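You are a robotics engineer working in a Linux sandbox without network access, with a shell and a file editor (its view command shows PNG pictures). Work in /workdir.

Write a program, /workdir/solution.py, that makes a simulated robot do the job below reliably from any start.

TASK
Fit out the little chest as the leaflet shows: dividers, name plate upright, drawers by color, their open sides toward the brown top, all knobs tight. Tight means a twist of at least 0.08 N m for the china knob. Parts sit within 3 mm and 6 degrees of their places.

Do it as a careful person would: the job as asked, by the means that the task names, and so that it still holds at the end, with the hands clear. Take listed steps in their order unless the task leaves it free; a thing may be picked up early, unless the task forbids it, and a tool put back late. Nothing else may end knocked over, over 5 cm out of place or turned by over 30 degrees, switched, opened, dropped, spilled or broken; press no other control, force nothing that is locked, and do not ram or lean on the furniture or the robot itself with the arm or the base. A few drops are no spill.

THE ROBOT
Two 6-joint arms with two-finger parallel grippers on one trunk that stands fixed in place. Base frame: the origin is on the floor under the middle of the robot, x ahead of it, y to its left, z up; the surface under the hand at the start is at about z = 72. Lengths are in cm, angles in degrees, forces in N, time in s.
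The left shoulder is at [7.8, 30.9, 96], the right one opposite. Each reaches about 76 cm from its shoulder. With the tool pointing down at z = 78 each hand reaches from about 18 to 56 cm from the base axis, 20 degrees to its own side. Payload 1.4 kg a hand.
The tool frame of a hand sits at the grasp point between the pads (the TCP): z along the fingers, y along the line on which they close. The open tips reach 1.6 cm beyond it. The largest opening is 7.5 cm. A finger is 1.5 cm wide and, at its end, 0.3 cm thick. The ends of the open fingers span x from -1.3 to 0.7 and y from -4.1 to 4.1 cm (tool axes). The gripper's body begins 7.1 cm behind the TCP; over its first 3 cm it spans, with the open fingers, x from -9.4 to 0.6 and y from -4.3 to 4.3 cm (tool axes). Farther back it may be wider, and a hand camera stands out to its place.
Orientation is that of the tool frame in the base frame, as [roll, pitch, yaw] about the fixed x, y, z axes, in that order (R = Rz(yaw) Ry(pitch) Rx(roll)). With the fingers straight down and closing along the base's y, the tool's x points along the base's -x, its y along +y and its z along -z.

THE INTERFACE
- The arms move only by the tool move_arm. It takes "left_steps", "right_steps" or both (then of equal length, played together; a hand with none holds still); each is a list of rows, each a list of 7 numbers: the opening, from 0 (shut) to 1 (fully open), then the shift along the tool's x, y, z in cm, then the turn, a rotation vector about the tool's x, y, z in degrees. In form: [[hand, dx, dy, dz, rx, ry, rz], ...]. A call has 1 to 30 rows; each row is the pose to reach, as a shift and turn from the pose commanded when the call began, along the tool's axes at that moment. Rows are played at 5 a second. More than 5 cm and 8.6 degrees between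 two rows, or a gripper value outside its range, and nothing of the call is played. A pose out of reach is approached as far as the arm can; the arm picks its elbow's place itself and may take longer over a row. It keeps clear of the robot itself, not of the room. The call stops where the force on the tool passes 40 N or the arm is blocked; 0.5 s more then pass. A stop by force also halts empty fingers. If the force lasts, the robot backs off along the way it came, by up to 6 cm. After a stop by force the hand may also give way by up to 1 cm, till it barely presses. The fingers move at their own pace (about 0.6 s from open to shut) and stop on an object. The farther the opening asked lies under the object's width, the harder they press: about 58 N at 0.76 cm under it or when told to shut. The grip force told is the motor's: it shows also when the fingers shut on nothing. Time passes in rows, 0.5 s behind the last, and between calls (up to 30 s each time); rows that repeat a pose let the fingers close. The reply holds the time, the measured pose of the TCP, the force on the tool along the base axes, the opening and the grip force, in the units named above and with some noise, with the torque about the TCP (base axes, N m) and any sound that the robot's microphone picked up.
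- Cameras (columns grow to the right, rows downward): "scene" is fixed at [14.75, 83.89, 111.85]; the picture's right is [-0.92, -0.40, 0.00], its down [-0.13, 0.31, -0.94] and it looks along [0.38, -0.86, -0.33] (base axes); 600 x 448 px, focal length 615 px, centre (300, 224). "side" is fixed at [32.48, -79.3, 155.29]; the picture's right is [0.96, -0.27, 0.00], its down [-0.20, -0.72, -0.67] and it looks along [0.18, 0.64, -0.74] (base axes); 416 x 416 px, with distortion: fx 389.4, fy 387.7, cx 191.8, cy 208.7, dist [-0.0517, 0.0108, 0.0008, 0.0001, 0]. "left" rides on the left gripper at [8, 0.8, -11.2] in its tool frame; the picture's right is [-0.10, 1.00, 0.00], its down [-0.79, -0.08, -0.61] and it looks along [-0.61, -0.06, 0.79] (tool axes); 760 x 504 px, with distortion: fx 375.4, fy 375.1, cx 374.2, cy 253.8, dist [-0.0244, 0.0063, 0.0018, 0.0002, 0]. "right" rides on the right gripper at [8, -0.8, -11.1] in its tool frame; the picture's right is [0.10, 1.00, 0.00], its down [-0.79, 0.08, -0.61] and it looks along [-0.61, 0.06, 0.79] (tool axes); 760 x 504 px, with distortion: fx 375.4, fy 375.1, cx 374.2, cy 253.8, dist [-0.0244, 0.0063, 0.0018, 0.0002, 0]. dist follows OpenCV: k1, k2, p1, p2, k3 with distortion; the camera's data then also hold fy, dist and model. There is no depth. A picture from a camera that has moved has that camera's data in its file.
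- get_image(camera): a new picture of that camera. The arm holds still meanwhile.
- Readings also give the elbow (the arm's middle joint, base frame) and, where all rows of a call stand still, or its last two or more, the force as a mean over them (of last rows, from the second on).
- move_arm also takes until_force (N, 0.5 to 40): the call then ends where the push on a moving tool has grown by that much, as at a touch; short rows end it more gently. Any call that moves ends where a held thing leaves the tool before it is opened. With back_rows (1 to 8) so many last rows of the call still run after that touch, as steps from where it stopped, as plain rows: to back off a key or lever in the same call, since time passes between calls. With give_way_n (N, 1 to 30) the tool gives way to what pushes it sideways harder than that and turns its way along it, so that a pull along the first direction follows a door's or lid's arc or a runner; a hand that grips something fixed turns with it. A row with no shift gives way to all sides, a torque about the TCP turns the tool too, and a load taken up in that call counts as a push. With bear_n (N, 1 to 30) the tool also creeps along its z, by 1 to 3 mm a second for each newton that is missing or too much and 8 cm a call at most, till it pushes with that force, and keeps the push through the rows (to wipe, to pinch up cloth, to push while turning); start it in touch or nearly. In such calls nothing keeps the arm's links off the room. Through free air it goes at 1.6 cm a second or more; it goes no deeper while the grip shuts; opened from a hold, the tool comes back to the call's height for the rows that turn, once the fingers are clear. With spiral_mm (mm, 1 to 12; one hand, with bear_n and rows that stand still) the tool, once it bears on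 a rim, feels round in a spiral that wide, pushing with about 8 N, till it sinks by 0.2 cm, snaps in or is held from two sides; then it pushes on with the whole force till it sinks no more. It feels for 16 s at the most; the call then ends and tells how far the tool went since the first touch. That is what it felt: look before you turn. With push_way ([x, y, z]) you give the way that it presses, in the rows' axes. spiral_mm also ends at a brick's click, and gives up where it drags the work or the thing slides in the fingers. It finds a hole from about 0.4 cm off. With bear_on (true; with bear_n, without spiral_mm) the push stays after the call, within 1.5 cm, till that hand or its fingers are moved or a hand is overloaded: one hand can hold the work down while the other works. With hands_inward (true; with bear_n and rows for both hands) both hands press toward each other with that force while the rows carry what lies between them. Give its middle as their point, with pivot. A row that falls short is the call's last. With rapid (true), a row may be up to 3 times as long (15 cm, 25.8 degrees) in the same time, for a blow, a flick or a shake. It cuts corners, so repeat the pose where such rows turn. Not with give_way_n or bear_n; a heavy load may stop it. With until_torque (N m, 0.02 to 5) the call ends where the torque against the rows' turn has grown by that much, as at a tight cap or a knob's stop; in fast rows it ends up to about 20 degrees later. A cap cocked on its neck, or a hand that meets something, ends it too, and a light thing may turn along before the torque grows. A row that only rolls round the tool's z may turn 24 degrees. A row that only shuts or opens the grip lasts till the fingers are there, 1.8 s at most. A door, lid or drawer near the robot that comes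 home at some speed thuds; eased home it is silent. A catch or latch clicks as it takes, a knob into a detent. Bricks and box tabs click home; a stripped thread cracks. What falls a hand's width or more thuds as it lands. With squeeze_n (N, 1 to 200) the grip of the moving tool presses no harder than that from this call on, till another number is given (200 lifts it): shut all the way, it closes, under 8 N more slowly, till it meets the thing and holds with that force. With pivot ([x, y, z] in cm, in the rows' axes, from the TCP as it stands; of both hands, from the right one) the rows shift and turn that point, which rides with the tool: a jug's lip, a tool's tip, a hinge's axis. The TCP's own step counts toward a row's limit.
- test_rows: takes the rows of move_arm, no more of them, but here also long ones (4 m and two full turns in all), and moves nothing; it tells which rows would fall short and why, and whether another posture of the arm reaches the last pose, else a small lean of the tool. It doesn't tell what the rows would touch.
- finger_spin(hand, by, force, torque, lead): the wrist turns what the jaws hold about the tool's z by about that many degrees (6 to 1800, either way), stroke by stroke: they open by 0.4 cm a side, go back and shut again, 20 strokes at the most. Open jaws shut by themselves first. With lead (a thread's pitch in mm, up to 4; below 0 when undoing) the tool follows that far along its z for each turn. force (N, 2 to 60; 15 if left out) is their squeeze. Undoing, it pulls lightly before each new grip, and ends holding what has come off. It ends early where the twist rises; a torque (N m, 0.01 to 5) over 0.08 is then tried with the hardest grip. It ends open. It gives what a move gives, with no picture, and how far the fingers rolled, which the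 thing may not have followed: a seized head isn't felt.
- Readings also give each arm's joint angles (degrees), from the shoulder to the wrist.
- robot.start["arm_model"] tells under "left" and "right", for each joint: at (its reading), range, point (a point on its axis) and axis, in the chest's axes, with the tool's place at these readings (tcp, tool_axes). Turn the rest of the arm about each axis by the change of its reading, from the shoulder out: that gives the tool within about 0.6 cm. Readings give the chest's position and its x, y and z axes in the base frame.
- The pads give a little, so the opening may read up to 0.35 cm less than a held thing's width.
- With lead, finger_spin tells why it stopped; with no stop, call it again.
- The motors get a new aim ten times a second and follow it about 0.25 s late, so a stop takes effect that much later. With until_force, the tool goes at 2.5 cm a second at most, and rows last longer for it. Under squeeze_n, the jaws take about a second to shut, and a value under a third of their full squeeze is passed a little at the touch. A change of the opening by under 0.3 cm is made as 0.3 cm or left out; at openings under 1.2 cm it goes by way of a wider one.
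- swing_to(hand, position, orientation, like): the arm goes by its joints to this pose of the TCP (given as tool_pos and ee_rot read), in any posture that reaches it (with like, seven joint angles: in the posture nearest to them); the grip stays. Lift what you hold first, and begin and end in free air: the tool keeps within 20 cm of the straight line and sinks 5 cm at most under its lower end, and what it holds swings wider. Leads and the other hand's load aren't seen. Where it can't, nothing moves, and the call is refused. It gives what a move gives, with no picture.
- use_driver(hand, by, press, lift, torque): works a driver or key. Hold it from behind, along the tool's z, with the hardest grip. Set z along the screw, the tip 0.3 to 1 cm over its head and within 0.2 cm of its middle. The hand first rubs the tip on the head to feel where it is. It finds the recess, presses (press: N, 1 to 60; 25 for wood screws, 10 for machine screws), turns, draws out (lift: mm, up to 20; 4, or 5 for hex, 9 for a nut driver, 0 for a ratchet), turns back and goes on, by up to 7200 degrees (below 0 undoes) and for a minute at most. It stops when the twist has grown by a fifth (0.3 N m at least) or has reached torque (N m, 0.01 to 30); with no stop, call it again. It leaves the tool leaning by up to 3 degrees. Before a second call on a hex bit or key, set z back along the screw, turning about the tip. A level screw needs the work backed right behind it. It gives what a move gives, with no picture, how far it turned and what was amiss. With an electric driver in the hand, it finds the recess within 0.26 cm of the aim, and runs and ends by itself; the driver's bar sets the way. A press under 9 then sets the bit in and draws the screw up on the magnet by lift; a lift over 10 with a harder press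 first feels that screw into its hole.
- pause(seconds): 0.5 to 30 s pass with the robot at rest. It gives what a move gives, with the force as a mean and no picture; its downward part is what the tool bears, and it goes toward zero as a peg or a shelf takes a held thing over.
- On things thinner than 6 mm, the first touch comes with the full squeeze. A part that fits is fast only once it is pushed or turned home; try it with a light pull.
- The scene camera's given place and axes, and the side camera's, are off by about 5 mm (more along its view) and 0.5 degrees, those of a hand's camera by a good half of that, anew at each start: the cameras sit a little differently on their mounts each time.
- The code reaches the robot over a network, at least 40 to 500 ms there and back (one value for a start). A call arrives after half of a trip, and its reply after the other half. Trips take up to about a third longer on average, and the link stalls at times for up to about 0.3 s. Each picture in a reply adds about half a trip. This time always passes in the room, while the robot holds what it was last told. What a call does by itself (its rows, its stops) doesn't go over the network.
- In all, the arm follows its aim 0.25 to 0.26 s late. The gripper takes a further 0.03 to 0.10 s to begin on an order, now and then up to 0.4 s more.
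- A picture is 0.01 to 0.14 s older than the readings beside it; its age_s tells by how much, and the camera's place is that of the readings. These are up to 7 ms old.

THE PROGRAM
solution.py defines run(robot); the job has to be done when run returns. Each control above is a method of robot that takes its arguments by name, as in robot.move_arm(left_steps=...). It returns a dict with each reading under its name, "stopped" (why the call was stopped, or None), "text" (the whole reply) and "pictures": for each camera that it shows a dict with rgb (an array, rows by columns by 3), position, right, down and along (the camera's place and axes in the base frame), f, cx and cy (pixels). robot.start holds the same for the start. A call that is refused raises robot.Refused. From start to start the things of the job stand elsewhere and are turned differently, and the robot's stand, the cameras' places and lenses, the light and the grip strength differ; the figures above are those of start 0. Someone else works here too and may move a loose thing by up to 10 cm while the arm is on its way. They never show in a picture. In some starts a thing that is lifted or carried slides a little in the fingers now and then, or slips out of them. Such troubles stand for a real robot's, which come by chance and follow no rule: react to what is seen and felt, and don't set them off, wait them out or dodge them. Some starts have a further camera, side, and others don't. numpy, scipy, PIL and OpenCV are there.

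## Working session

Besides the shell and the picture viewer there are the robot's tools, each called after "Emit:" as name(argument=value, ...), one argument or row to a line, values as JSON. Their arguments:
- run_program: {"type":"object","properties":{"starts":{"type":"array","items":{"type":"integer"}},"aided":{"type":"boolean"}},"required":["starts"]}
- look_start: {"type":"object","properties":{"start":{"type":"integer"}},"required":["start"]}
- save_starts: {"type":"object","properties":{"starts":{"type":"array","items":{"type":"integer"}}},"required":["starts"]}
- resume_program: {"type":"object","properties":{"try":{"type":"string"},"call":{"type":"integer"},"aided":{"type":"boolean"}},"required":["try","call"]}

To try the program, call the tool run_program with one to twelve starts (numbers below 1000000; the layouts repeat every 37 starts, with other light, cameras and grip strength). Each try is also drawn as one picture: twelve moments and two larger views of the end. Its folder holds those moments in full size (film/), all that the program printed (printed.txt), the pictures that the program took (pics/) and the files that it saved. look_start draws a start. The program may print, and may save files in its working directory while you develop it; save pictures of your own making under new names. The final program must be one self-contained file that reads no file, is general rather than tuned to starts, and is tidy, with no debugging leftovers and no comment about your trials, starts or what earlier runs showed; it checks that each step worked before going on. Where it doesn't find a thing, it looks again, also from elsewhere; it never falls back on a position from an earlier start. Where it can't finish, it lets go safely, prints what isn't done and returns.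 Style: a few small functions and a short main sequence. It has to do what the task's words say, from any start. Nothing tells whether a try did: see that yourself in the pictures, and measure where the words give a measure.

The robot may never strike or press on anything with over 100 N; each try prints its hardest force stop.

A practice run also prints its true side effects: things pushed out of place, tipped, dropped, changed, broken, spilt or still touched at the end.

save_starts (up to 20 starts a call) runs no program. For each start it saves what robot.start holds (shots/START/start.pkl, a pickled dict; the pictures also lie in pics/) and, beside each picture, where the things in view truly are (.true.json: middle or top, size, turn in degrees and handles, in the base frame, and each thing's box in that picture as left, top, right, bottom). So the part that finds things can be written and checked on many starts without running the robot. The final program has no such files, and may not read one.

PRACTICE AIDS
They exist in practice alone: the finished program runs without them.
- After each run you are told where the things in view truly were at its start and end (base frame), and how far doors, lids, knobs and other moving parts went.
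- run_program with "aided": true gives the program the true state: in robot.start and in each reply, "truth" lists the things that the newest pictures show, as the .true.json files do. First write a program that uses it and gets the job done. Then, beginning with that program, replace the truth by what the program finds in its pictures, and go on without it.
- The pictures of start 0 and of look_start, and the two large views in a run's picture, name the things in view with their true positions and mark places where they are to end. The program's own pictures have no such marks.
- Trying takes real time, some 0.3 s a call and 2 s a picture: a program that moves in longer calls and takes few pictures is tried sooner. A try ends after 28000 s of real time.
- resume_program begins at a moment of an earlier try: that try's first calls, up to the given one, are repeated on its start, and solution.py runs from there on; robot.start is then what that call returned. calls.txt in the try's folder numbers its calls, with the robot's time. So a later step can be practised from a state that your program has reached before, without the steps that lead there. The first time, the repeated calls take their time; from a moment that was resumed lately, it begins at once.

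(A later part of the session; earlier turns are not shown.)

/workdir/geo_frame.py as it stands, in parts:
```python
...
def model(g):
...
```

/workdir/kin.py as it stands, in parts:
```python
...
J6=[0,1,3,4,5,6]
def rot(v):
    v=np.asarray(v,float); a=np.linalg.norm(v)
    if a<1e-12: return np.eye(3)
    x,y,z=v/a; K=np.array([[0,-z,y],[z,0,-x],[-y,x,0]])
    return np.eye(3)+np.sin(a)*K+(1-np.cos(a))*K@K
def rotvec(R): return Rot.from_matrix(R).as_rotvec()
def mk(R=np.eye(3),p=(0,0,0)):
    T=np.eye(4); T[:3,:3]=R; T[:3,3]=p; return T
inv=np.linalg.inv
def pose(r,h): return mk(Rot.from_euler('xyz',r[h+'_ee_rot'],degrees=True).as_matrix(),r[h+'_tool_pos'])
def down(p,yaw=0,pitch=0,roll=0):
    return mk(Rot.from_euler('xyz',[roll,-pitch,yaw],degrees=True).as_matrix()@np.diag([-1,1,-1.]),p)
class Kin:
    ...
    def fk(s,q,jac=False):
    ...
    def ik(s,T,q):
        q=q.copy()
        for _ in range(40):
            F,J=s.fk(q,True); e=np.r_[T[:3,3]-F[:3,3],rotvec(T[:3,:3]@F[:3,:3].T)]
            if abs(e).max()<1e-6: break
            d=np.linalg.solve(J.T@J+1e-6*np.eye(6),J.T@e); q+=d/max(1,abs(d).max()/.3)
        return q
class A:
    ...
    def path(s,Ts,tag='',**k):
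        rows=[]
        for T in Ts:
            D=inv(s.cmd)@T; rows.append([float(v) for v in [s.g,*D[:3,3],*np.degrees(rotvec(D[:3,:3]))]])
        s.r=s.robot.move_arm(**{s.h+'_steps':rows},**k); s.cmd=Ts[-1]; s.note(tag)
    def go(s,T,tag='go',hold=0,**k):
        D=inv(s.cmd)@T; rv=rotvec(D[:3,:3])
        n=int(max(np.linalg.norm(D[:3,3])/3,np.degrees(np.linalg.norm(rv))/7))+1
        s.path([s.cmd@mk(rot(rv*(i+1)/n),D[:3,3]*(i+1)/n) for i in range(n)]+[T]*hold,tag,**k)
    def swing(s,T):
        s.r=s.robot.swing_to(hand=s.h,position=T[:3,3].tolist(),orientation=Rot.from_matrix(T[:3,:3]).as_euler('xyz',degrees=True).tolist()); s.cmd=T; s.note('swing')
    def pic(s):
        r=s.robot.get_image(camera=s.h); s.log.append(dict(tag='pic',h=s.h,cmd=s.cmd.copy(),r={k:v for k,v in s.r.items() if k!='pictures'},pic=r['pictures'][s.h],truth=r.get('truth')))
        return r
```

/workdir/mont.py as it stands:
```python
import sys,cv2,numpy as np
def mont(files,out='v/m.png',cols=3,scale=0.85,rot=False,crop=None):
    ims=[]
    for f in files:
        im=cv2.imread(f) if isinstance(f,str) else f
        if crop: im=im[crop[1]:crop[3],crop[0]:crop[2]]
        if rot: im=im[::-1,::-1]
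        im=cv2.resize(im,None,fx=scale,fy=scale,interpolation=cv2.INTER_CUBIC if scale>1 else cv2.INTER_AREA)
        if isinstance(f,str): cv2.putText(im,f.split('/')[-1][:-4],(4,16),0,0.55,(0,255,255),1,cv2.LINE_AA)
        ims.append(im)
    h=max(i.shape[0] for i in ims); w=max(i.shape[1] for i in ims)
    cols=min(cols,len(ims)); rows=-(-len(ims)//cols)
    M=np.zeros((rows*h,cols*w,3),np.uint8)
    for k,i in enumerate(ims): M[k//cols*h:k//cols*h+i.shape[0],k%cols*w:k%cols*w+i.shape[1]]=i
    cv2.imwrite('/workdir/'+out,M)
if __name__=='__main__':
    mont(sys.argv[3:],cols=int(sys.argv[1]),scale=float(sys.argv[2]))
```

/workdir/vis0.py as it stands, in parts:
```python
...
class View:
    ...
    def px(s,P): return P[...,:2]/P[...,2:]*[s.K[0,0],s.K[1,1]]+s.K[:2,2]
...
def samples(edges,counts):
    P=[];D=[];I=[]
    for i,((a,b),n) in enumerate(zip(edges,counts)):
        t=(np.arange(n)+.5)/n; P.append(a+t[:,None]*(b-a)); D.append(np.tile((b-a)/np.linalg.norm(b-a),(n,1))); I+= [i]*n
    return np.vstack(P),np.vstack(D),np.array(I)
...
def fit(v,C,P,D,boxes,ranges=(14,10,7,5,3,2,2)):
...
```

```bash
cd /workdir; cat > k1.py <<'E'
from geo_frame import *
np.set_printoptions(precision=2,suppress=True,linewidth=200)
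data=pickle.load(open('fr.pkl','rb'))
G=dict(ix=8.6,iy=4.85,iy2=4.85,ox=9.8,yb=-6.05,yt=8.25,H=5.2,fl=.75,bx=10.4,bt=9.15,bh=5.8,gw=.31,gd=.3,gx=2.95,b0=8.3)
E,B=model(G); P,D,I=samples(E,[max(1,int(np.linalg.norm(a-b)/.3)) for a,b in E])
out=[]
for x in data:
    C,sc=fit(x['v'],x['C'],P,D,B,(7,5,3,2,2))
    if sc>.7: out.append(dict(C=C,T=x['v'].T,F=x['F'],r=x['e']['r'],cmd=x['e']['cmd'],d=x['d'],h=x['h']))
pickle.dump(out,open('fr3.pkl','wb'))
E
python3 k1.py; cat > k2.py <<'E'
from kin import *
from scipy.optimize import least_squares
np.set_printoptions(precision=2,suppress=True,linewidth=200)
data=pickle.load(open('fr3.pkl','rb'))
for d in ('runs/006_start5','runs/006_start10'):
  am,log=pickle.load(open(d+'/log.pkl','rb'))
  for h in ('right','left'):
    X=[x for x in data if x['d']==d and x['h']==h]; K=Kin({'arm_model':am},h)
    M=[inv(pose(x['r'],h))@x['T'] for x in X]; M0=mk(Rot.from_matrix([m[:3,:3] for m in M]).mean().as_matrix(),np.mean([m[:3,3] for m in M],0))
    print(d,h,len(X),'mount',M0[:3,3],np.std([m[:3,3] for m in M],0))
    for x in X:
        x['q']=K.ik(x['T']@inv(M0),np.radians(x['r'][h+'_joint angles'])[J6]); x['qc']=K.ik(x['cmd'],x['q'])
        T,J=K.fk(x['q'],True); 
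        com=T[:3,:3]@[-4,0,-14]
        x['tau']=-(J[2]+np.cross(J[3:].T,com)[:,2])/40
    def res(p,mode):
        F=X[0]['F']@mk(rot([0,0,p[14]]),[p[12],p[13],0]); r=[]
        for x in X:
            dq=p[:6].copy()
            if 'g' in mode: dq=dq+p[15:21]*x['tau']
            if 'b' in mode: dq=dq+p[21:27]*np.tanh((x['qc']-x['q'])/.003)
            if 's' in mode: dq=dq+p[27:33]*(x['q']-np.array([0,.6,1.4,1,1.57,0]))
            T=K.fk(x['q']+dq)@M0@mk(rot(p[6:9]),p[9:12])
            e=inv(F)@T@x['C']
            r.append(np.r_[e[:3,3],rotvec(e[:3,:3])*20])
        return np.array(r)
    pri=np.r_[[.05]*6,[.01]*3,[.4]*3,.05,1,.006,[.03]*18]
    print('  raw',np.sqrt((res(np.zeros(33),'')**2).mean(0)))
    for mode in ('','g','b','s','gb','gbs'):
        s=least_squares(lambda p:np.r_[res(p,mode).ravel()/.05,p/pri],np.zeros(33)); p=s.x
        print('  ',mode.ljust(3),np.sqrt((res(p,mode)**2).mean(0)),'dq',np.degrees(p[:6]),'mount',np.degrees(p[6:9]),p[9:12],'F',p[12:14],*[np.degrees(p[a:a+6]) for a,m in ((15,'g'),(21,'b'),(27,'s')) if m in mode])
E
python3 k2.py
```

```text
runs/006_start5 right 15 mount [  8.    -0.78 -11.21] [0.03 0.02 0.04]
  raw [1.   1.96 0.47 1.1  0.69 1.02]
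       [0.25 0.11 0.18 0.05 0.09 0.08] dq [ 1.55 -0.67  2.27 -5.5  -1.01  2.51] mount [-0.33  0.03  0.02] [0.21 0.33 0.55] F [0.07 1.19]
   g   [0.22 0.12 0.09 0.05 0.07 0.08] dq [ 1.16 -7.13  2.17 -6.71 -0.95  2.66] mount [-0.26  0.04  0.05] [0.19 0.43 0.53] F [0.05 0.58] [ 0.    4.62  3.81  6.43  2.11 -0.  ]
   b   [0.22 0.1  0.17 0.05 0.1  0.05] dq [ 1.62 -0.61  2.38 -5.67 -1.    2.62] mount [-0.36  0.04  0.03] [0.21 0.39 0.48] F [0.07 1.2 ] [-0.18  0.   -0.09 -0.14  0.05 -0.06]
   s   [0.23 0.11 0.11 0.07 0.08 0.1 ] dq [-0.52 -3.68  6.03 -6.42 -0.96  2.7 ] mount [-0.31  0.    0.  ] [0.22 0.04 0.88] F [0.04 0.14] [ 1.79  1.99  0.54  0.12  0.26 -0.24]
   gb  [0.18 0.12 0.09 0.05 0.06 0.05] dq [ 1.31 -7.79  2.23 -6.96 -0.83  2.94] mount [-0.21  0.06  0.07] [0.19 0.53 0.43] F [0.05 0.61] [0.   5.23 3.96 5.82 2.05 0.03] [-0.2  -0.09 -0.07 -0.08  0.01 -0.04]
   gbs [0.17 0.1  0.07 0.06 0.04 0.07] dq [-0.16 -5.28  3.24 -7.32 -0.77  3.09] mount [-0.23  0.01  0.05] [0.19 0.29 0.72] F [0.03 0.07] [-0.    1.31  5.    6.96  1.23 -0.01] [-0.21 -0.07 -0.07 -0.09  0.01 -0.07] [ 1.58  1.89 -0.21  0.16  0.3  -0.12]
runs/006_start5 left 18 mount [  8.02   0.71 -11.07] [0.02 0.02 0.02]
  raw [0.32 1.17 0.31 0.47 0.45 0.64]
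       [0.08 0.09 0.05 0.05 0.06 0.06] dq [-2.26 -0.36  1.3   0.89  0.51 -3.03] mount [-0.03 -0.11  0.06] [0.02 0.23 0.08] F [-0.07  1.32]
   g   [0.07 0.08 0.05 0.05 0.05 0.06] dq [-1.9  -0.34 -0.93  1.54  0.53 -2.82] mount [-0.02 -0.12  0.04] [0.03 0.1  0.24] F [-0.06  1.02] [-0.    0.29  1.91  3.59  0.46  0.03]
   b   [0.07 0.05 0.04 0.05 0.05 0.02] dq [-1.81  0.15  0.71  0.96  0.51 -2.92] mount [-0.02 -0.1   0.05] [ 0.04  0.31 -0.  ] F [-0.05  0.96] [-0.18 -0.06  0.01 -0.01 -0.01 -0.04]
   s   [0.08 0.08 0.05 0.06 0.04 0.05] dq [-1.17  0.59 -0.58  2.01  0.52 -2.65] mount [-0.04 -0.1   0.04] [0.04 0.12 0.21] F [-0.03  0.59] [-0.41 -0.14  0.26 -0.52  0.03 -0.04]
   gb  [0.05 0.04 0.04 0.05 0.03 0.02] dq [-1.52 -0.15 -1.73  1.54  0.52 -2.71] mount [-0.02 -0.11  0.03] [0.05 0.19 0.15] F [-0.04  0.71] [0.   0.52 2.51 3.22 0.35 0.05] [-0.18 -0.1  -0.05 -0.05 -0.01 -0.04]
   gbs [0.05 0.04 0.03 0.05 0.03 0.02] dq [-1.52 -1.35 -1.77  1.84  0.53 -2.63] mount [-0.02 -0.11  0.03] [0.05 0.13 0.21] F [-0.04  0.65] [0.   1.78 2.07 2.67 0.24 0.05] [-0.18 -0.08 -0.02 -0.03 -0.02 -0.03] [ 0.14 -0.66 -0.08 -0.31  0.02 -0.03]
runs/006_start10 right 20 mount [  8.02  -0.78 -11.2 ] [0.01 0.02 0.02]
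  raw [1.21 0.38 0.3  0.23 0.86 0.33]
       [0.08 0.09 0.07 0.04 0.06 0.06] dq [-1.11 -0.04 -0.06 -1.49 -1.87 -2.38] mount [ 0.24  0.2  -0.13] [ 0.28 -0.11  0.37] F [0.02 0.62]
   g   [0.08 0.08 0.06 0.04 0.06 0.06] dq [-1.11 -0.5  -0.77 -1.42 -1.85 -2.3 ] mount [ 0.23  0.19 -0.12] [ 0.27 -0.11  0.39] F [0.02 0.65] [ 0.    0.47  0.89  2.46 -1.1   0.1 ]
   b   [0.05 0.06 0.06 0.04 0.05 0.02] dq [-1.19  0.33 -0.48 -1.43 -1.87 -2.36] mount [ 0.25  0.21 -0.12] [ 0.27 -0.03  0.27] F [0.02 0.76] [-0.15 -0.05 -0.05 -0.09 -0.04 -0.03]
   s   [0.07 0.09 0.06 0.04 0.06 0.06] dq [-1.33  0.3  -1.08 -0.69 -1.86 -2.26] mount [ 0.26  0.18 -0.13] [ 0.27 -0.22  0.52] F [0.01 0.83] [ 0.08  0.03  0.13 -0.53  0.04 -0.05]
   gb  [0.05 0.05 0.06 0.04 0.05 0.02] dq [-1.16 -0.42 -2.07 -1.48 -1.83 -2.29] mount [ 0.25  0.21 -0.1 ] [ 0.25 -0.01  0.27] F [0.02 0.77] [-0.    0.7   2.51  1.5  -1.7   0.04] [-0.16 -0.07 -0.03 -0.04 -0.06 -0.02]
   gbs [0.05 0.05 0.05 0.03 0.05 0.03] dq [-1.51 -1.35 -1.36 -1.2  -1.78 -2.14] mount [ 0.26  0.2  -0.09] [ 0.24 -0.13  0.41] F [0.01 0.7 ] [-0.    1.4   1.32  1.75 -0.68  0.06] [-0.17 -0.07 -0.03 -0.04 -0.07 -0.07] [ 0.65 -0.32 -0.09 -0.31  0.33 -0.  ]
runs/006_start10 left 20 mount [  8.1    0.72 -11.  ] [0.02 0.02 0.02]
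  raw [2.   0.59 0.41 0.33 1.24 0.25]
       [0.09 0.06 0.07 0.06 0.04 0.06] dq [ 0.77 -0.4   1.01  1.89  2.6   0.01] mount [-0.29  0.    0.05] [-0.06  0.5  -0.03] F [-0.  -1.5]
   g   [0.07 0.07 0.05 0.06 0.04 0.06] dq [ 0.82 -1.52  0.57  1.89  2.62  0.06] mount [-0.28 -0.    0.04] [-0.06  0.48  0.02] F [-0.   -1.55] [-0.    0.92  0.88  3.09  0.25  0.08]
   b   [0.03 0.06 0.05 0.06 0.04 0.02] dq [ 0.72 -0.18  0.88  1.79  2.58 -0.02] mount [-0.28  0.02  0.05] [-0.05  0.59 -0.11] F [-0.   -1.42] [-0.18 -0.05 -0.02 -0.   -0.04 -0.04]
   s   [0.08 0.07 0.06 0.06 0.04 0.05] dq [ 0.96 -0.01  0.41  2.16  2.6  -0.01] mount [-0.28 -0.    0.05] [-0.07  0.53 -0.03] F [-0.   -1.33] [-0.47 -0.04  0.01 -0.22 -0.13 -0.02]
   gb  [0.03 0.03 0.04 0.05 0.04 0.02] dq [ 0.73 -1.11 -0.41  1.9   2.61 -0.02] mount [-0.27  0.01  0.05] [-0.05  0.55 -0.04] F [-0.   -1.42] [-0.    0.85  1.85  3.26 -0.3   0.08] [-0.19 -0.06  0.    0.   -0.05 -0.04]
   gbs [0.02 0.03 0.04 0.05 0.04 0.02] dq [ 0.64 -1.79 -1.21  2.44  2.61 -0.  ] mount [-0.25  0.01  0.05] [-0.05  0.47  0.08] F [-0.   -1.33] [ 0.    1.66  2.19  1.7  -0.26  0.07] [-0.19 -0.06 -0.01  0.03 -0.05 -0.03] [ 0.06 -0.29  0.11 -0.43 -0.08 -0.02]
```

```bash
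cd /workdir; cat kin.py > solution.py; cat >> solution.py <<'E'
def run(robot):
    log=[]
    R=A(robot,'right',log); L=A(robot,'left',log)
    tr={t['name']:t for t in robot.start['truth']}
    R.go(down([22,-48,98])); L.go(down([22,48,98]))
    for a,s in ((R,-1),(L,1)):
        a.swing(down([36,s*20,92]))
        for g in (1,.75,.5,.3,.07,0):
            a.g=g; a.path([a.cmd]*4); a.pic()
        a.g=1
        if s==1:
            robot.get_image(camera='scene'); a.go(down([36,s*20,92],90)); robot.get_image(camera='scene')
        a.go(down([22,s*48,98]))
    f=tr['little chest frame']; F=mk(rot([0,0,np.radians(f['yaw'])]),[*f['centre'][:2],72])@mk(p=[0,-.75,0])
    best=min([(np.hypot(*((F@[x,y,0,1])[:2]-[6,s*30])),x,y,yw,s) for x,y,yw in ((9.2,0,90),(-9.2,0,90),(0,-5.45,0)) for s in (-1,1)])
    _,x,y,yw,s=best; a=L if s>0 else R; p=(F@[x,y,4.6,1])[:3]; yaw=(f['yaw']+yw+s*40+90)%180-90-s*40
    a.g=.7; a.go(down(p+[0,0,10],yaw)); a.pic(); a.go(down(p,yaw)); a.g=0; a.path([a.cmd]*5); a.pic(); print(a.r['text'])
    a.go(down(p+[0,0,.3],yaw)); a.go(down(p+[-8,0,.3],yaw+40)); print(a.r['text']); a.g=.7; a.path([a.cmd]*4); a.pic(); a.go(down(p+[-8,0,14],yaw+40)); a.pic()
    pickle.dump((robot.start['arm_model'],log),open('log.pkl','wb'))
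E
```

```text
(no output)
```

Emit:
run_program(
  starts=[23,25],
  aided=true,
)

```text
start 23: the program ran to its end; ended at 67 s after 44 calls; force stops 0; side effects: none; picture: runs/007_start23/film.png
truly, at the start (base frame, cm): little chest frame middle [54.3, 7.3, 74.9], turned 10.0 degrees; long divider middle [62.7, -21.5, 75.1], turned -90.0 degrees; short divider middle [53.0, -25.0, 75.1], turned 0.0 degrees; short divider middle [53.0, -30.3, 75.1], turned 0.0 degrees; name plate middle [41.5, -39.3, 72.5], turned -180.0 degrees; red mini drawer middle [54.0, 33.8, 76.0], turned -89.0 degrees; yellow mini drawer middle [64.8, 47.8, 76.0], turned 125.0 degrees; green mini drawer middle [40.3, 53.0, 75.1], turned -72.0 degrees; pink mini drawer middle [60.5, 32.9, 76.0], turned 90.0 degrees; teal mini drawer middle [53.9, 43.8, 76.0], turned 91.0 degrees; grey mini drawer middle [37.8, 32.2, 75.6], turned 179.0 degrees; china knob middle [56.5, -13.3, 74.1], turned 0.0 degrees; china knob middle [56.5, -18.8, 74.1], turned 0.0 degrees; china knob middle [45.6, -9.0, 73.2], turned -62.0 degrees; china knob middle [47.2, -17.7, 74.1], turned -145.0 degrees; china knob middle [37.2, 5.7, 73.2], turned 111.0 degrees
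truly, at the end (base frame, cm): little chest frame middle [43.1, 13.0, 74.9], turned 48.0 degrees; long divider middle [62.7, -21.5, 75.1], turned -90.0 degrees; short divider middle [53.0, -25.0, 75.1], turned 0.0 degrees; short divider middle [53.0, -30.3, 75.1], turned 0.0 degrees; name plate middle [41.5, -39.3, 72.5], turned -180.0 degrees; red mini drawer middle [54.0, 33.8, 76.0], turned -89.0 degrees; yellow mini drawer middle [64.8, 47.8, 76.0], turned 125.0 degrees; green mini drawer middle [40.3, 53.0, 75.1], turned -72.0 degrees; pink mini drawer middle [60.5, 32.9, 76.0], turned 90.0 degrees; teal mini drawer middle [53.9, 43.8, 76.0], turned 91.0 degrees; grey mini drawer middle [37.8, 32.2, 75.6], turned 179.0 degrees; china knob middle [56.5, -13.3, 74.1], turned 0.0 degrees; china knob middle [56.5, -18.8, 74.1], turned 0.0 degrees; china knob middle [45.6, -9.0, 73.2], turned -62.0 degrees; china knob middle [47.2, -17.7, 74.1], turned -145.0 degrees; china knob middle [35.8, 4.9, 73.2], turned 128.0 degrees
time: 58.0
left_tool_pos: [45.48, 4.69, 77.28]
left_ee_rot: [-180.0, 0.6, 100.2]
left_force: [3.1, -2.9, 3.0]
left_mean force: [3.9, -3.07, 2.26]
left_torque: [0.2, 0.43, 0.05]
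left_finger_gap: 1.19
left_grip_force: 59.9
left_joint angles: [36.2, 62.8, 0.0, 56.3, 60.4, 89.6, -43.5]
left_elbow: [26.58, 14.89, 108.0]
right_tool_pos: [21.8, -48.17, 97.97]
right_ee_rot: [-179.4, -0.3, 179.8]
right_force: [-1.2, 2.5, -2.1]
right_mean force: [-1.25, 2.49, -1.92]
right_torque: [-0.09, 0.01, -0.05]
right_finger_gap: 7.51
right_grip_force: 0.0
right_joint angles: [-41.6, -0.3, 0.0, 105.0, 75.1, 90.6, -41.4]
right_elbow: [7.4, -31.21, 122.4]
left joints allow a turn about the tool's z of: [70.0, -170.0]
chest position: [0.01, 0.02, 95.99]
chest axes: [[1.0, 0.0, 0.0], [0.0, 1.0, 0.0], [0.0, 0.0, 1.0]]
time: 61.8
left_tool_pos: [37.79, 5.35, 77.34]
left_ee_rot: [179.8, -0.2, 138.9]
left_force: [9.2, -3.2, 1.6]
left_torque: [0.14, 0.69, -0.23]
left_finger_gap: 1.19
left_grip_force: 60.1
left_joint angles: [38.2, 50.1, 0.0, 80.9, 49.1, 90.2, -2.9]
left_elbow: [23.5, 16.2, 112.9]
right_tool_pos: [21.8, -48.17, 97.97]
right_ee_rot: [-179.4, -0.3, 179.8]
right_force: [-1.8, 2.5, -1.7]
right_torque: [-0.09, 0.01, -0.06]
right_finger_gap: 7.51
right_grip_force: 0.1
right_joint angles: [-41.6, -0.3, 0.0, 105.0, 75.1, 90.6, -41.4]
right_elbow: [7.4, -31.21, 122.4]
left joints allow a turn about the tool's z of: [120.0, -120.0]
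chest position: [0.01, 0.02, 95.99]
chest axes: [[1.0, 0.0, 0.0], [0.0, 1.0, 0.0], [0.0, 0.0, 1.0]]

start 25: the program ran to its end; ended at 49 s after 44 calls; force stops 0; side effects: none; picture: runs/007_start25/film.png
truly, at the start (base frame, cm): little chest frame middle [52.9, 4.9, 74.9], turned 99.0 degrees; long divider middle [62.7, -26.5, 75.1], turned -90.0 degrees; short divider middle [53.0, -30.0, 75.1], turned 0.0 degrees; short divider middle [53.0, -35.3, 75.1], turned 0.0 degrees; name plate middle [42.9, -29.1, 73.4], turned -113.0 degrees; red mini drawer middle [53.5, 29.0, 76.0], turned -85.0 degrees; yellow mini drawer middle [60.7, 44.1, 76.0], turned 1.0 degrees; green mini drawer middle [44.1, 40.5, 76.0], turned -28.0 degrees; pink mini drawer middle [60.8, 33.6, 76.0], turned 28.0 degrees; teal mini drawer middle [52.5, 39.0, 76.0], turned 95.0 degrees; grey mini drawer middle [44.0, 22.3, 76.0], turned 142.0 degrees; china knob middle [50.5, -9.9, 73.2], turned 87.0 degrees; china knob middle [56.5, -23.8, 74.1], turned 0.0 degrees; china knob middle [51.4, -15.6, 74.1], turned -44.0 degrees; china knob middle [49.5, -23.8, 74.1], turned 0.0 degrees; china knob middle [36.7, -11.4, 73.2], turned 169.0 degrees
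truly, at the end (base frame, cm): little chest frame middle [51.7, 9.2, 74.9], turned 138.0 degrees; long divider middle [62.7, -26.5, 75.1], turned -90.0 degrees; short divider middle [53.0, -30.0, 75.1], turned 0.0 degrees; short divider middle [53.0, -35.3, 75.1], turned 0.0 degrees; name plate middle [42.9, -29.1, 73.4], turned -113.0 degrees; red mini drawer middle [53.5, 29.0, 76.0], turned -85.0 degrees; yellow mini drawer middle [60.7, 44.1, 76.0], turned 1.0 degrees; green mini drawer middle [44.1, 40.5, 76.0], turned -28.0 degrees; pink mini drawer middle [60.8, 33.6, 76.0], turned 28.0 degrees; teal mini drawer middle [52.5, 39.0, 76.0], turned 95.0 degrees; grey mini drawer middle [44.0, 22.3, 76.0], turned 142.0 degrees; china knob middle [50.5, -9.9, 73.2], turned 87.0 degrees; china knob middle [56.5, -23.8, 74.1], turned 0.0 degrees; china knob middle [51.4, -15.6, 74.1], turned -44.0 degrees; china knob middle [49.5, -23.8, 74.1], turned 0.0 degrees; china knob middle [36.7, -11.4, 73.2], turned 169.0 degrees
time: 43.0
left_tool_pos: [51.57, 14.82, 77.87]
left_ee_rot: [-178.4, 1.3, -171.3]
left_force: [-2.0, 0.4, 3.2]
left_mean force: [-2.88, 0.62, 2.84]
left_torque: [0.03, -0.08, 0.03]
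left_finger_gap: 1.18
left_grip_force: 54.3
left_joint angles: [15.9, 67.3, 0.0, 46.1, 64.7, 89.0, 24.6]
left_elbow: [31.3, 22.81, 106.19]
right_tool_pos: [22.08, -47.84, 97.98]
right_ee_rot: [-179.3, 0.0, -180.0]
right_force: [-1.7, 3.2, -2.0]
right_mean force: [-1.75, 2.92, -1.92]
right_torque: [-0.03, -0.01, -0.08]
right_finger_gap: 7.49
right_grip_force: 0.0
right_joint angles: [-40.7, -0.5, 0.0, 105.1, 75.0, 90.5, -40.7]
right_elbow: [7.31, -31.22, 122.39]
left joints allow a turn about the tool's z of: [140.0, -90.0]
chest position: [-0.01, -0.01, 95.99]
chest axes: [[1.0, 0.0, 0.0001], [0.0, 1.0, 0.0], [-0.0001, 0.0, 1.0]]
time: 45.6
left_tool_pos: [44.71, 15.63, 77.7]
left_ee_rot: [-178.4, 3.4, -132.1]
left_force: [8.0, -1.9, 2.8]
left_torque: [0.32, 0.29, -0.2]
left_finger_gap: 1.18
left_grip_force: 55.0
left_joint angles: [15.8, 44.0, 0.0, 91.0, 42.2, 92.3, 63.6]
left_elbow: [25.59, 24.5, 115.0]
right_tool_pos: [22.08, -47.84, 97.98]
right_ee_rot: [-179.3, 0.0, -180.0]
right_force: [-1.8, 2.0, -1.9]
right_torque: [-0.05, 0.0, -0.03]
right_finger_gap: 7.49
right_grip_force: 0.0
right_joint angles: [-40.7, -0.5, 0.0, 105.1, 75.0, 90.5, -40.7]
right_elbow: [7.31, -31.22, 122.39]
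left joints allow a turn about the tool's z of: [190.0, -50.0]
chest position: [-0.0, -0.01, 95.99]
chest axes: [[1.0, 0.0, 0.0], [0.0, 1.0, 0.0], [0.0, 0.0, 1.0]]
```

```bash
cd /workdir; ls runs/007_start23/pics | grep png | tr '\n' ' '; python3 -c "
from mont import *
import glob
f=sorted(glob.glob('runs/007_start23/pics/*_right.png'))[1:]
g=lambda n:(255*(cv2.imread(n)/255.)**.6).astype(np.uint8)
mont([g(f[k]) for k in (0,2,4,5)],cols=2,scale=1.25,crop=(0,120,760,504))
f=sorted(glob.glob('runs/007_start2[35]/pics/*_scene.png'))
mont([g(f[k]) for k in (1,2,4,5)],cols=2,scale=1.5,out='v/m2.png')
"
```

```text
000_left.png 000_right.png 000_scene.png 000_side.png 006_right.png 008_right.png 011_right.png 013_right.png 015_right.png 018_right.png 023_left.png 026_left.png 028_left.png 030_left.png 033_left.png 035_left.png 036_scene.png 038_scene.png 042_left.png 045_left.png 051_left.png 053_left.png 
```

View /workdir/v/m.png

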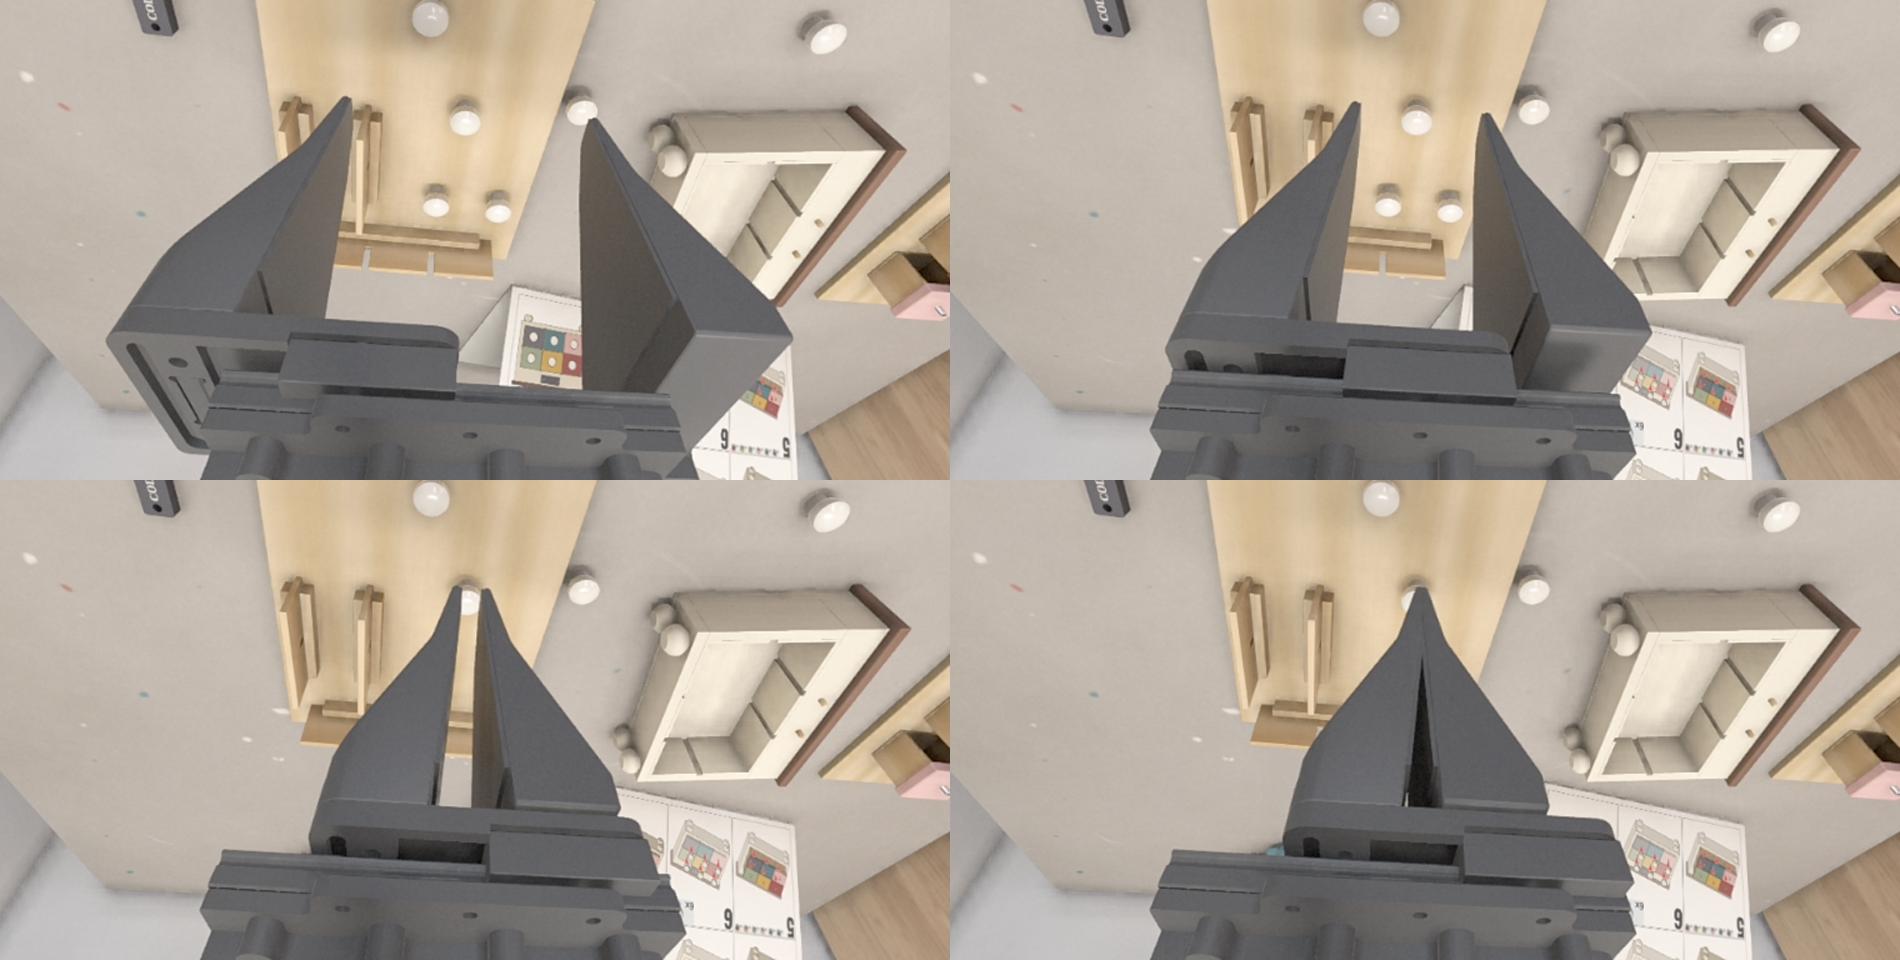

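View /workdir/v/m2.png

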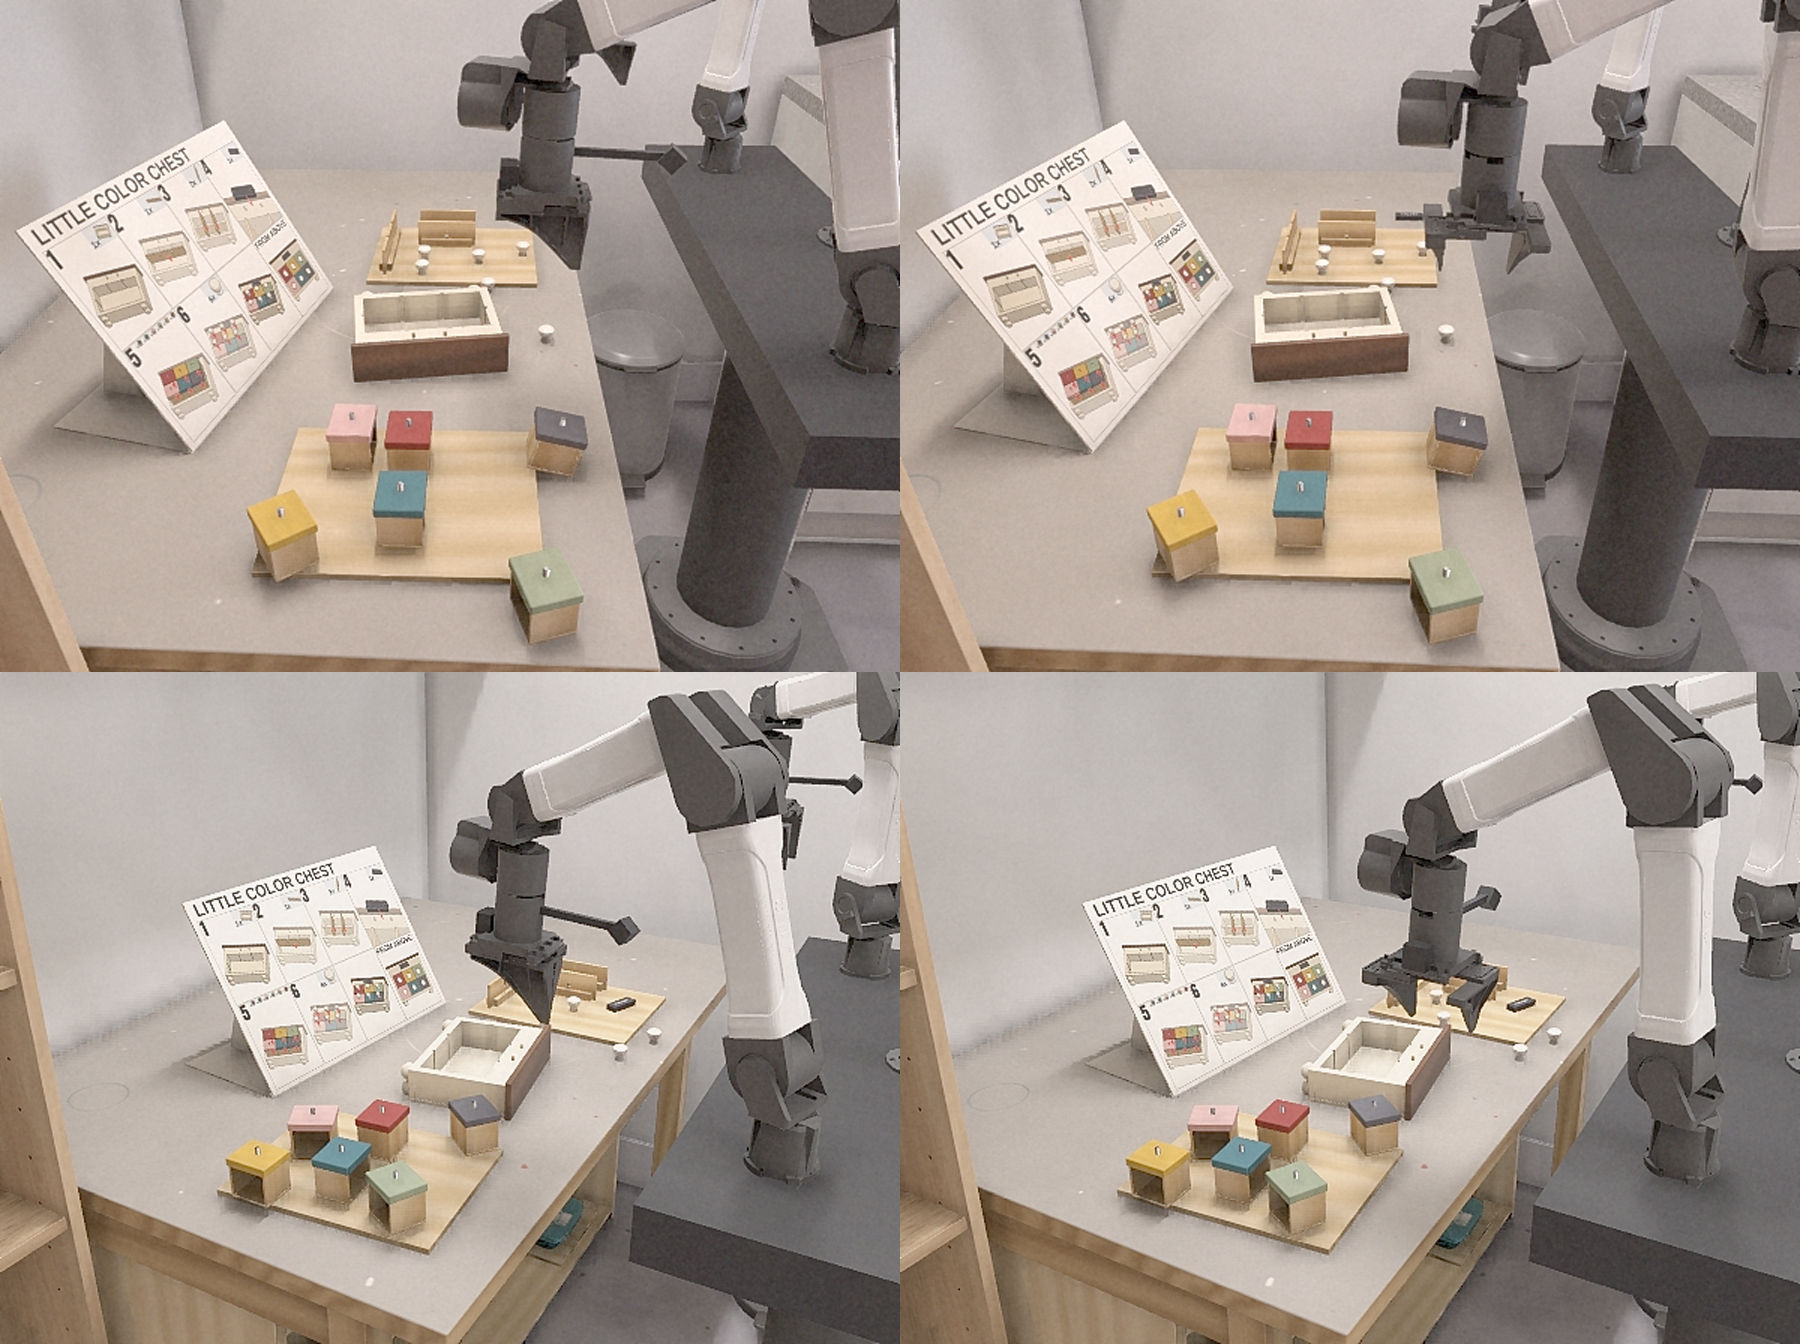

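```bash
cd /workdir; cat > geo_fing.py <<'E'
from vis0 import *
np.set_printoptions(precision=2,suppress=True,linewidth=200)
for d in ('runs/007_start23','runs/007_start25'):
  am,log=pickle.load(open(d+'/log.pkl','rb'))
  for h in ('right','left'):
    X=[e for e in log if e['tag']=='pic' and e['h']==h][:6]
    res={}
    print(d,h,[e['r'][h+'_finger_gap'] for e in X])
    for e in X[:5]:
        v=View(e['pic']); M=inv(pose(e['r'],h))@v.T; g=e['r'][h+'_finger_gap']
        ph=np.radians(np.arange(28,62,.5)); t=np.arange(-.9,.9,.001)
        dirs=np.stack(np.broadcast_arrays(-np.sin(ph)[:,None],t[None],np.cos(ph)[:,None]),-1)@M[:3,:3]
        uv=v.px(dirs).astype(np.float32); im=cv2.remap(v.im.max(2),uv[...,0],uv[...,1],cv2.INTER_LINEAR,borderValue=255)
        for i,p in enumerate(ph):
            l,n=ndimage.label(im[i]<75)
            runs=[(t[s[0].start],t[s[0].stop-1]) for s in ndimage.find_objects(l)]
            mid=-M[1,3]/14
            for s in (-1,1):
                c=(s*(g/2+.15)-M[1,3])/(8/np.sin(p))
                rr=[r for r in runs if r[0]-.03<c<r[1]+.03 and r[1]-r[0]>.01]
                if len(rr)==1:
                    a,b=rr[0][::s]; res.setdefault((i,s,'in'),[]).append((g,a)); res.setdefault((i,s,'out'),[]).append((g,b))
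    for k in ('in','out'):
      for i in [5,6,7,8,9,10,12,14,16,20,24,28,32,40,48,56,64]:
        row=[]
        for s in (-1,1):
            a=np.array(res.get((i,s,k),[]))
            if len(a)<4: row.append(' '*26); continue
            sl,c=np.polyfit(s*a[:,0]/2,a[:,1],1); rho=1/sl; err=np.std(sl*s*a[:,0]/2+c-a[:,1])*375
            row.append(f"{np.array([M[0,3]-rho*np.sin(ph[i]),s*(c*rho+M[1,3]),M[2,3]+rho*np.cos(ph[i])])} {err:.1f}".ljust(26))
        if d[-1]=='3' : print(k,i,*row)
E
python3 geo_fing.py
```

```text
runs/007_start23 right [7.51, 5.6, 3.8, 2.3, 0.59, 0.0]
in 5 [ 0.46 -0.02  1.61] 0.1    [0.57 0.11 1.43] 0.6      
in 6 [ 0.31 -0.02  1.61] 0.1    [0.33 0.12 1.58] 0.3      
in 7 [ 0.29 -0.02  1.39] 0.2    [0.09 0.16 1.72] 0.2      
in 8 [ 0.23 -0.02  1.26] 0.2    [-0.06  0.17  1.72] 0.3   
in 9 [ 0.2  -0.02  1.07] 0.2    [-0.28  0.19  1.81] 0.4   
in 10 [ 0.19 -0.02  0.84] 0.3    [-0.38  0.16  1.71] 0.3   
in 12 [-0.07 -0.    0.79] 0.9    [-0.66  0.16  1.66] 0.3   
in 14 [-0.59  0.03  1.09] 1.7    [-0.88  0.17  1.5 ] 0.2   
in 16 [-0.84  0.06  0.98] 1.9    [-1.01  0.15  1.22] 0.2   
in 20 [-1.5   0.11  0.97] 3.0    [-1.35  0.13  0.79] 0.1   
in 24 [-2.01  0.14  0.74] 3.6    [-1.68  0.11  0.35] 0.3   
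in 28 [-2.41  0.18  0.38] 3.4    [-2.11  0.15  0.04] 0.1   
in 32 [-2.85  0.23  0.05] 3.9    [-2.4   0.15 -0.41] 0.2   
in 40 [-3.31  0.15 -1.  ] 1.7    [-3.07  0.18 -1.21] 0.1   
in 48 [-3.95  0.15 -1.85] 0.4    [-3.85  0.25 -1.93] 0.2   
in 56 [-4.66  0.2  -2.65] 0.2    [-4.46  0.27 -2.78] 0.1   
in 64 [ 1.05 -3.73 -7.17] 25.0   [ 3.59 -3.12 -8.64] 68.4  
out 5 [0.42 0.2  1.68] 0.1       [0.53 0.32 1.5 ] 0.3      
out 6 [0.48 0.25 1.33] 0.3       [0.53 0.37 1.24] 0.1      
out 7 [0.47 0.3  1.1 ] 0.5       [0.54 0.41 0.99] 0.1      
out 8 [0.53 0.33 0.77] 0.6       [0.55 0.45 0.74] 0.2      
out 9 [0.5  0.38 0.59] 0.4       [0.57 0.48 0.47] 0.2      
out 10 [0.48 0.42 0.39] 0.2       [0.53 0.54 0.31] 0.2      
out 12 [ 0.48  0.51 -0.03] 0.4    [ 0.54  0.61 -0.12] 0.1   
out 14 [ 0.5   0.58 -0.47] 0.2    [ 0.55  0.68 -0.55] 0.3   
out 16 [ 0.49  0.65 -0.85] 0.3    [ 0.55  0.75 -0.93] 0.2   
out 20 [ 0.51  0.9  -1.59] 0.5    [ 0.61  0.98 -1.73] 0.5   
out 24 [ 0.5   1.19 -2.24] 0.3    [ 0.54  1.29 -2.29] 0.3   
out 28 [ 0.5   1.45 -2.85] 0.3    [ 0.5   1.56 -2.86] 0.6   
out 32 [ 0.5   1.69 -3.42] 0.2    [ 0.45  1.82 -3.37] 0.6   
out 40 [ 0.47  2.14 -4.41] 0.2    [ 0.32  2.39 -4.27] 3.9   
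out 48 [ 0.32  2.42 -5.19] 0.2    [ 0.59  2.51 -5.4 ] 0.4   
out 56 [ 0.3   2.45 -5.99] 0.2    [-7.43  5.11 -0.78] 17.4  
out 64 [-3.9   3.99 -4.31] 16.2   [-59.31  32.79  27.67] 6.9
runs/007_start23 left [7.51, 5.6, 3.8, 2.3, 0.59, 0.0]
in 5                                                      
in 6                            [ 0.28 -0.31  1.83] 0.2   
in 7 [0.56 0.12 1.14] 5.5       [ 0.17 -0.31  1.76] 0.3   
in 8 [0.33 0.16 1.26] 6.1       [ 0.1  -0.32  1.63] 0.4   
in 9 [0.07 0.21 1.43] 6.5       [ 0.03 -0.32  1.5 ] 0.3   
in 10 [-0.22  0.28  1.65] 7.2    [-0.08 -0.32  1.43] 0.4   
in 12 [-0.48  0.25  1.56] 7.7    [-0.35 -0.31  1.36] 1.2   
in 14 [-1.02  0.53  1.87] 1.6    [-0.55 -0.28  1.2 ] 1.6   
in 16 [-1.12  0.46  1.54] 1.4    [-0.87 -0.26  1.19] 1.6   
in 20 [-1.37  0.42  0.98] 0.5    [-1.37 -0.2   0.98] 2.7   
in 24 [-1.75  0.42  0.61] 0.1    [-1.6  -0.16  0.42] 3.7   
in 28 [-2.05  0.4   0.14] 0.2    [-2.03 -0.1   0.12] 4.2   
in 32 [-2.36  0.42 -0.3 ] 0.5    [-2.41 -0.04 -0.25] 5.0   
in 40 [-3.07  0.46 -1.06] 0.9    [-3.11  0.05 -1.03] 5.7   
in 48 [-3.93  0.57 -1.72] 0.6    [-3.95  0.07 -1.7 ] 5.3   
in 56 [-4.7   0.62 -2.47] 0.4    [-4.4   0.06 -2.67] 4.8   
in 64 [ 3.13 -2.82 -8.23] 71.9   [-2.37 -4.38 -5.05] 49.8  
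out 5                                                      
out 6                            [ 0.31 -0.09  1.79] 0.4   
out 7 [-0.92  1.41  3.56] 2.8    [ 0.32 -0.05  1.53] 0.3   
out 8 [-0.5  1.2  2.6] 1.9       [ 0.3  -0.    1.31] 0.5   
out 9 [-0.1   1.01  1.71] 0.8    [0.32 0.04 1.05] 0.4      
out 10 [0.11 0.93 1.13] 0.6       [0.34 0.07 0.79] 0.4      
out 12 [0.2  0.96 0.55] 0.5       [0.32 0.15 0.37] 0.4      
out 14 [0.09 1.1  0.29] 0.8       [ 0.32  0.23 -0.05] 0.5   
out 16 [ 0.06  1.17 -0.09] 1.1    [ 0.3   0.3  -0.42] 0.3   
out 20 [ 0.3   1.28 -1.16] 0.5    [ 0.39  0.52 -1.27] 0.6   
out 24 [ 0.47  1.48 -2.04] 0.5    [ 0.36  0.82 -1.91] 0.5   
out 28 [ 0.37  1.79 -2.55] 0.6    [ 0.41  1.07 -2.59] 0.4   
out 32 [ 0.4   2.02 -3.15] 0.3    [ 0.34  1.32 -3.09] 0.6   
out 40 [ 0.34  2.49 -4.13] 0.4    [ 0.3  1.8 -4.1] 1.9      
out 48 [ 0.36  2.84 -5.07] 0.3    [-4.68  2.44 -1.13] 28.2  
out 56 [-7.95  5.62 -0.27] 17.4   [ 0.43  0.19 -5.93] 0.5   
out 64 [-136.89   74.81   72.61] 9.8 [-1.47  2.65 -5.57] 7.2   
runs/007_start25 right [7.49, 5.6, 3.81, 2.3, 0.61, 0.0]
runs/007_start25 left [7.49, 5.6, 3.81, 2.3, 0.61, 0.0]
```

```bash
cd /workdir; python3 -c "
from mont import *
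import glob
f=sorted(glob.glob('runs/006_start5/pics/*_right.png'))[21:]
f2=sorted(glob.glob('runs/006_start5/pics/*_left.png'))[21:]
mont([f[k] for k in (0,1,2,3,8,9)]+[f2[k] for k in (0,1,2)],rot=True,cols=3,scale=.88,crop=(0,0,760,380))
"
```

```text
(no output)
```

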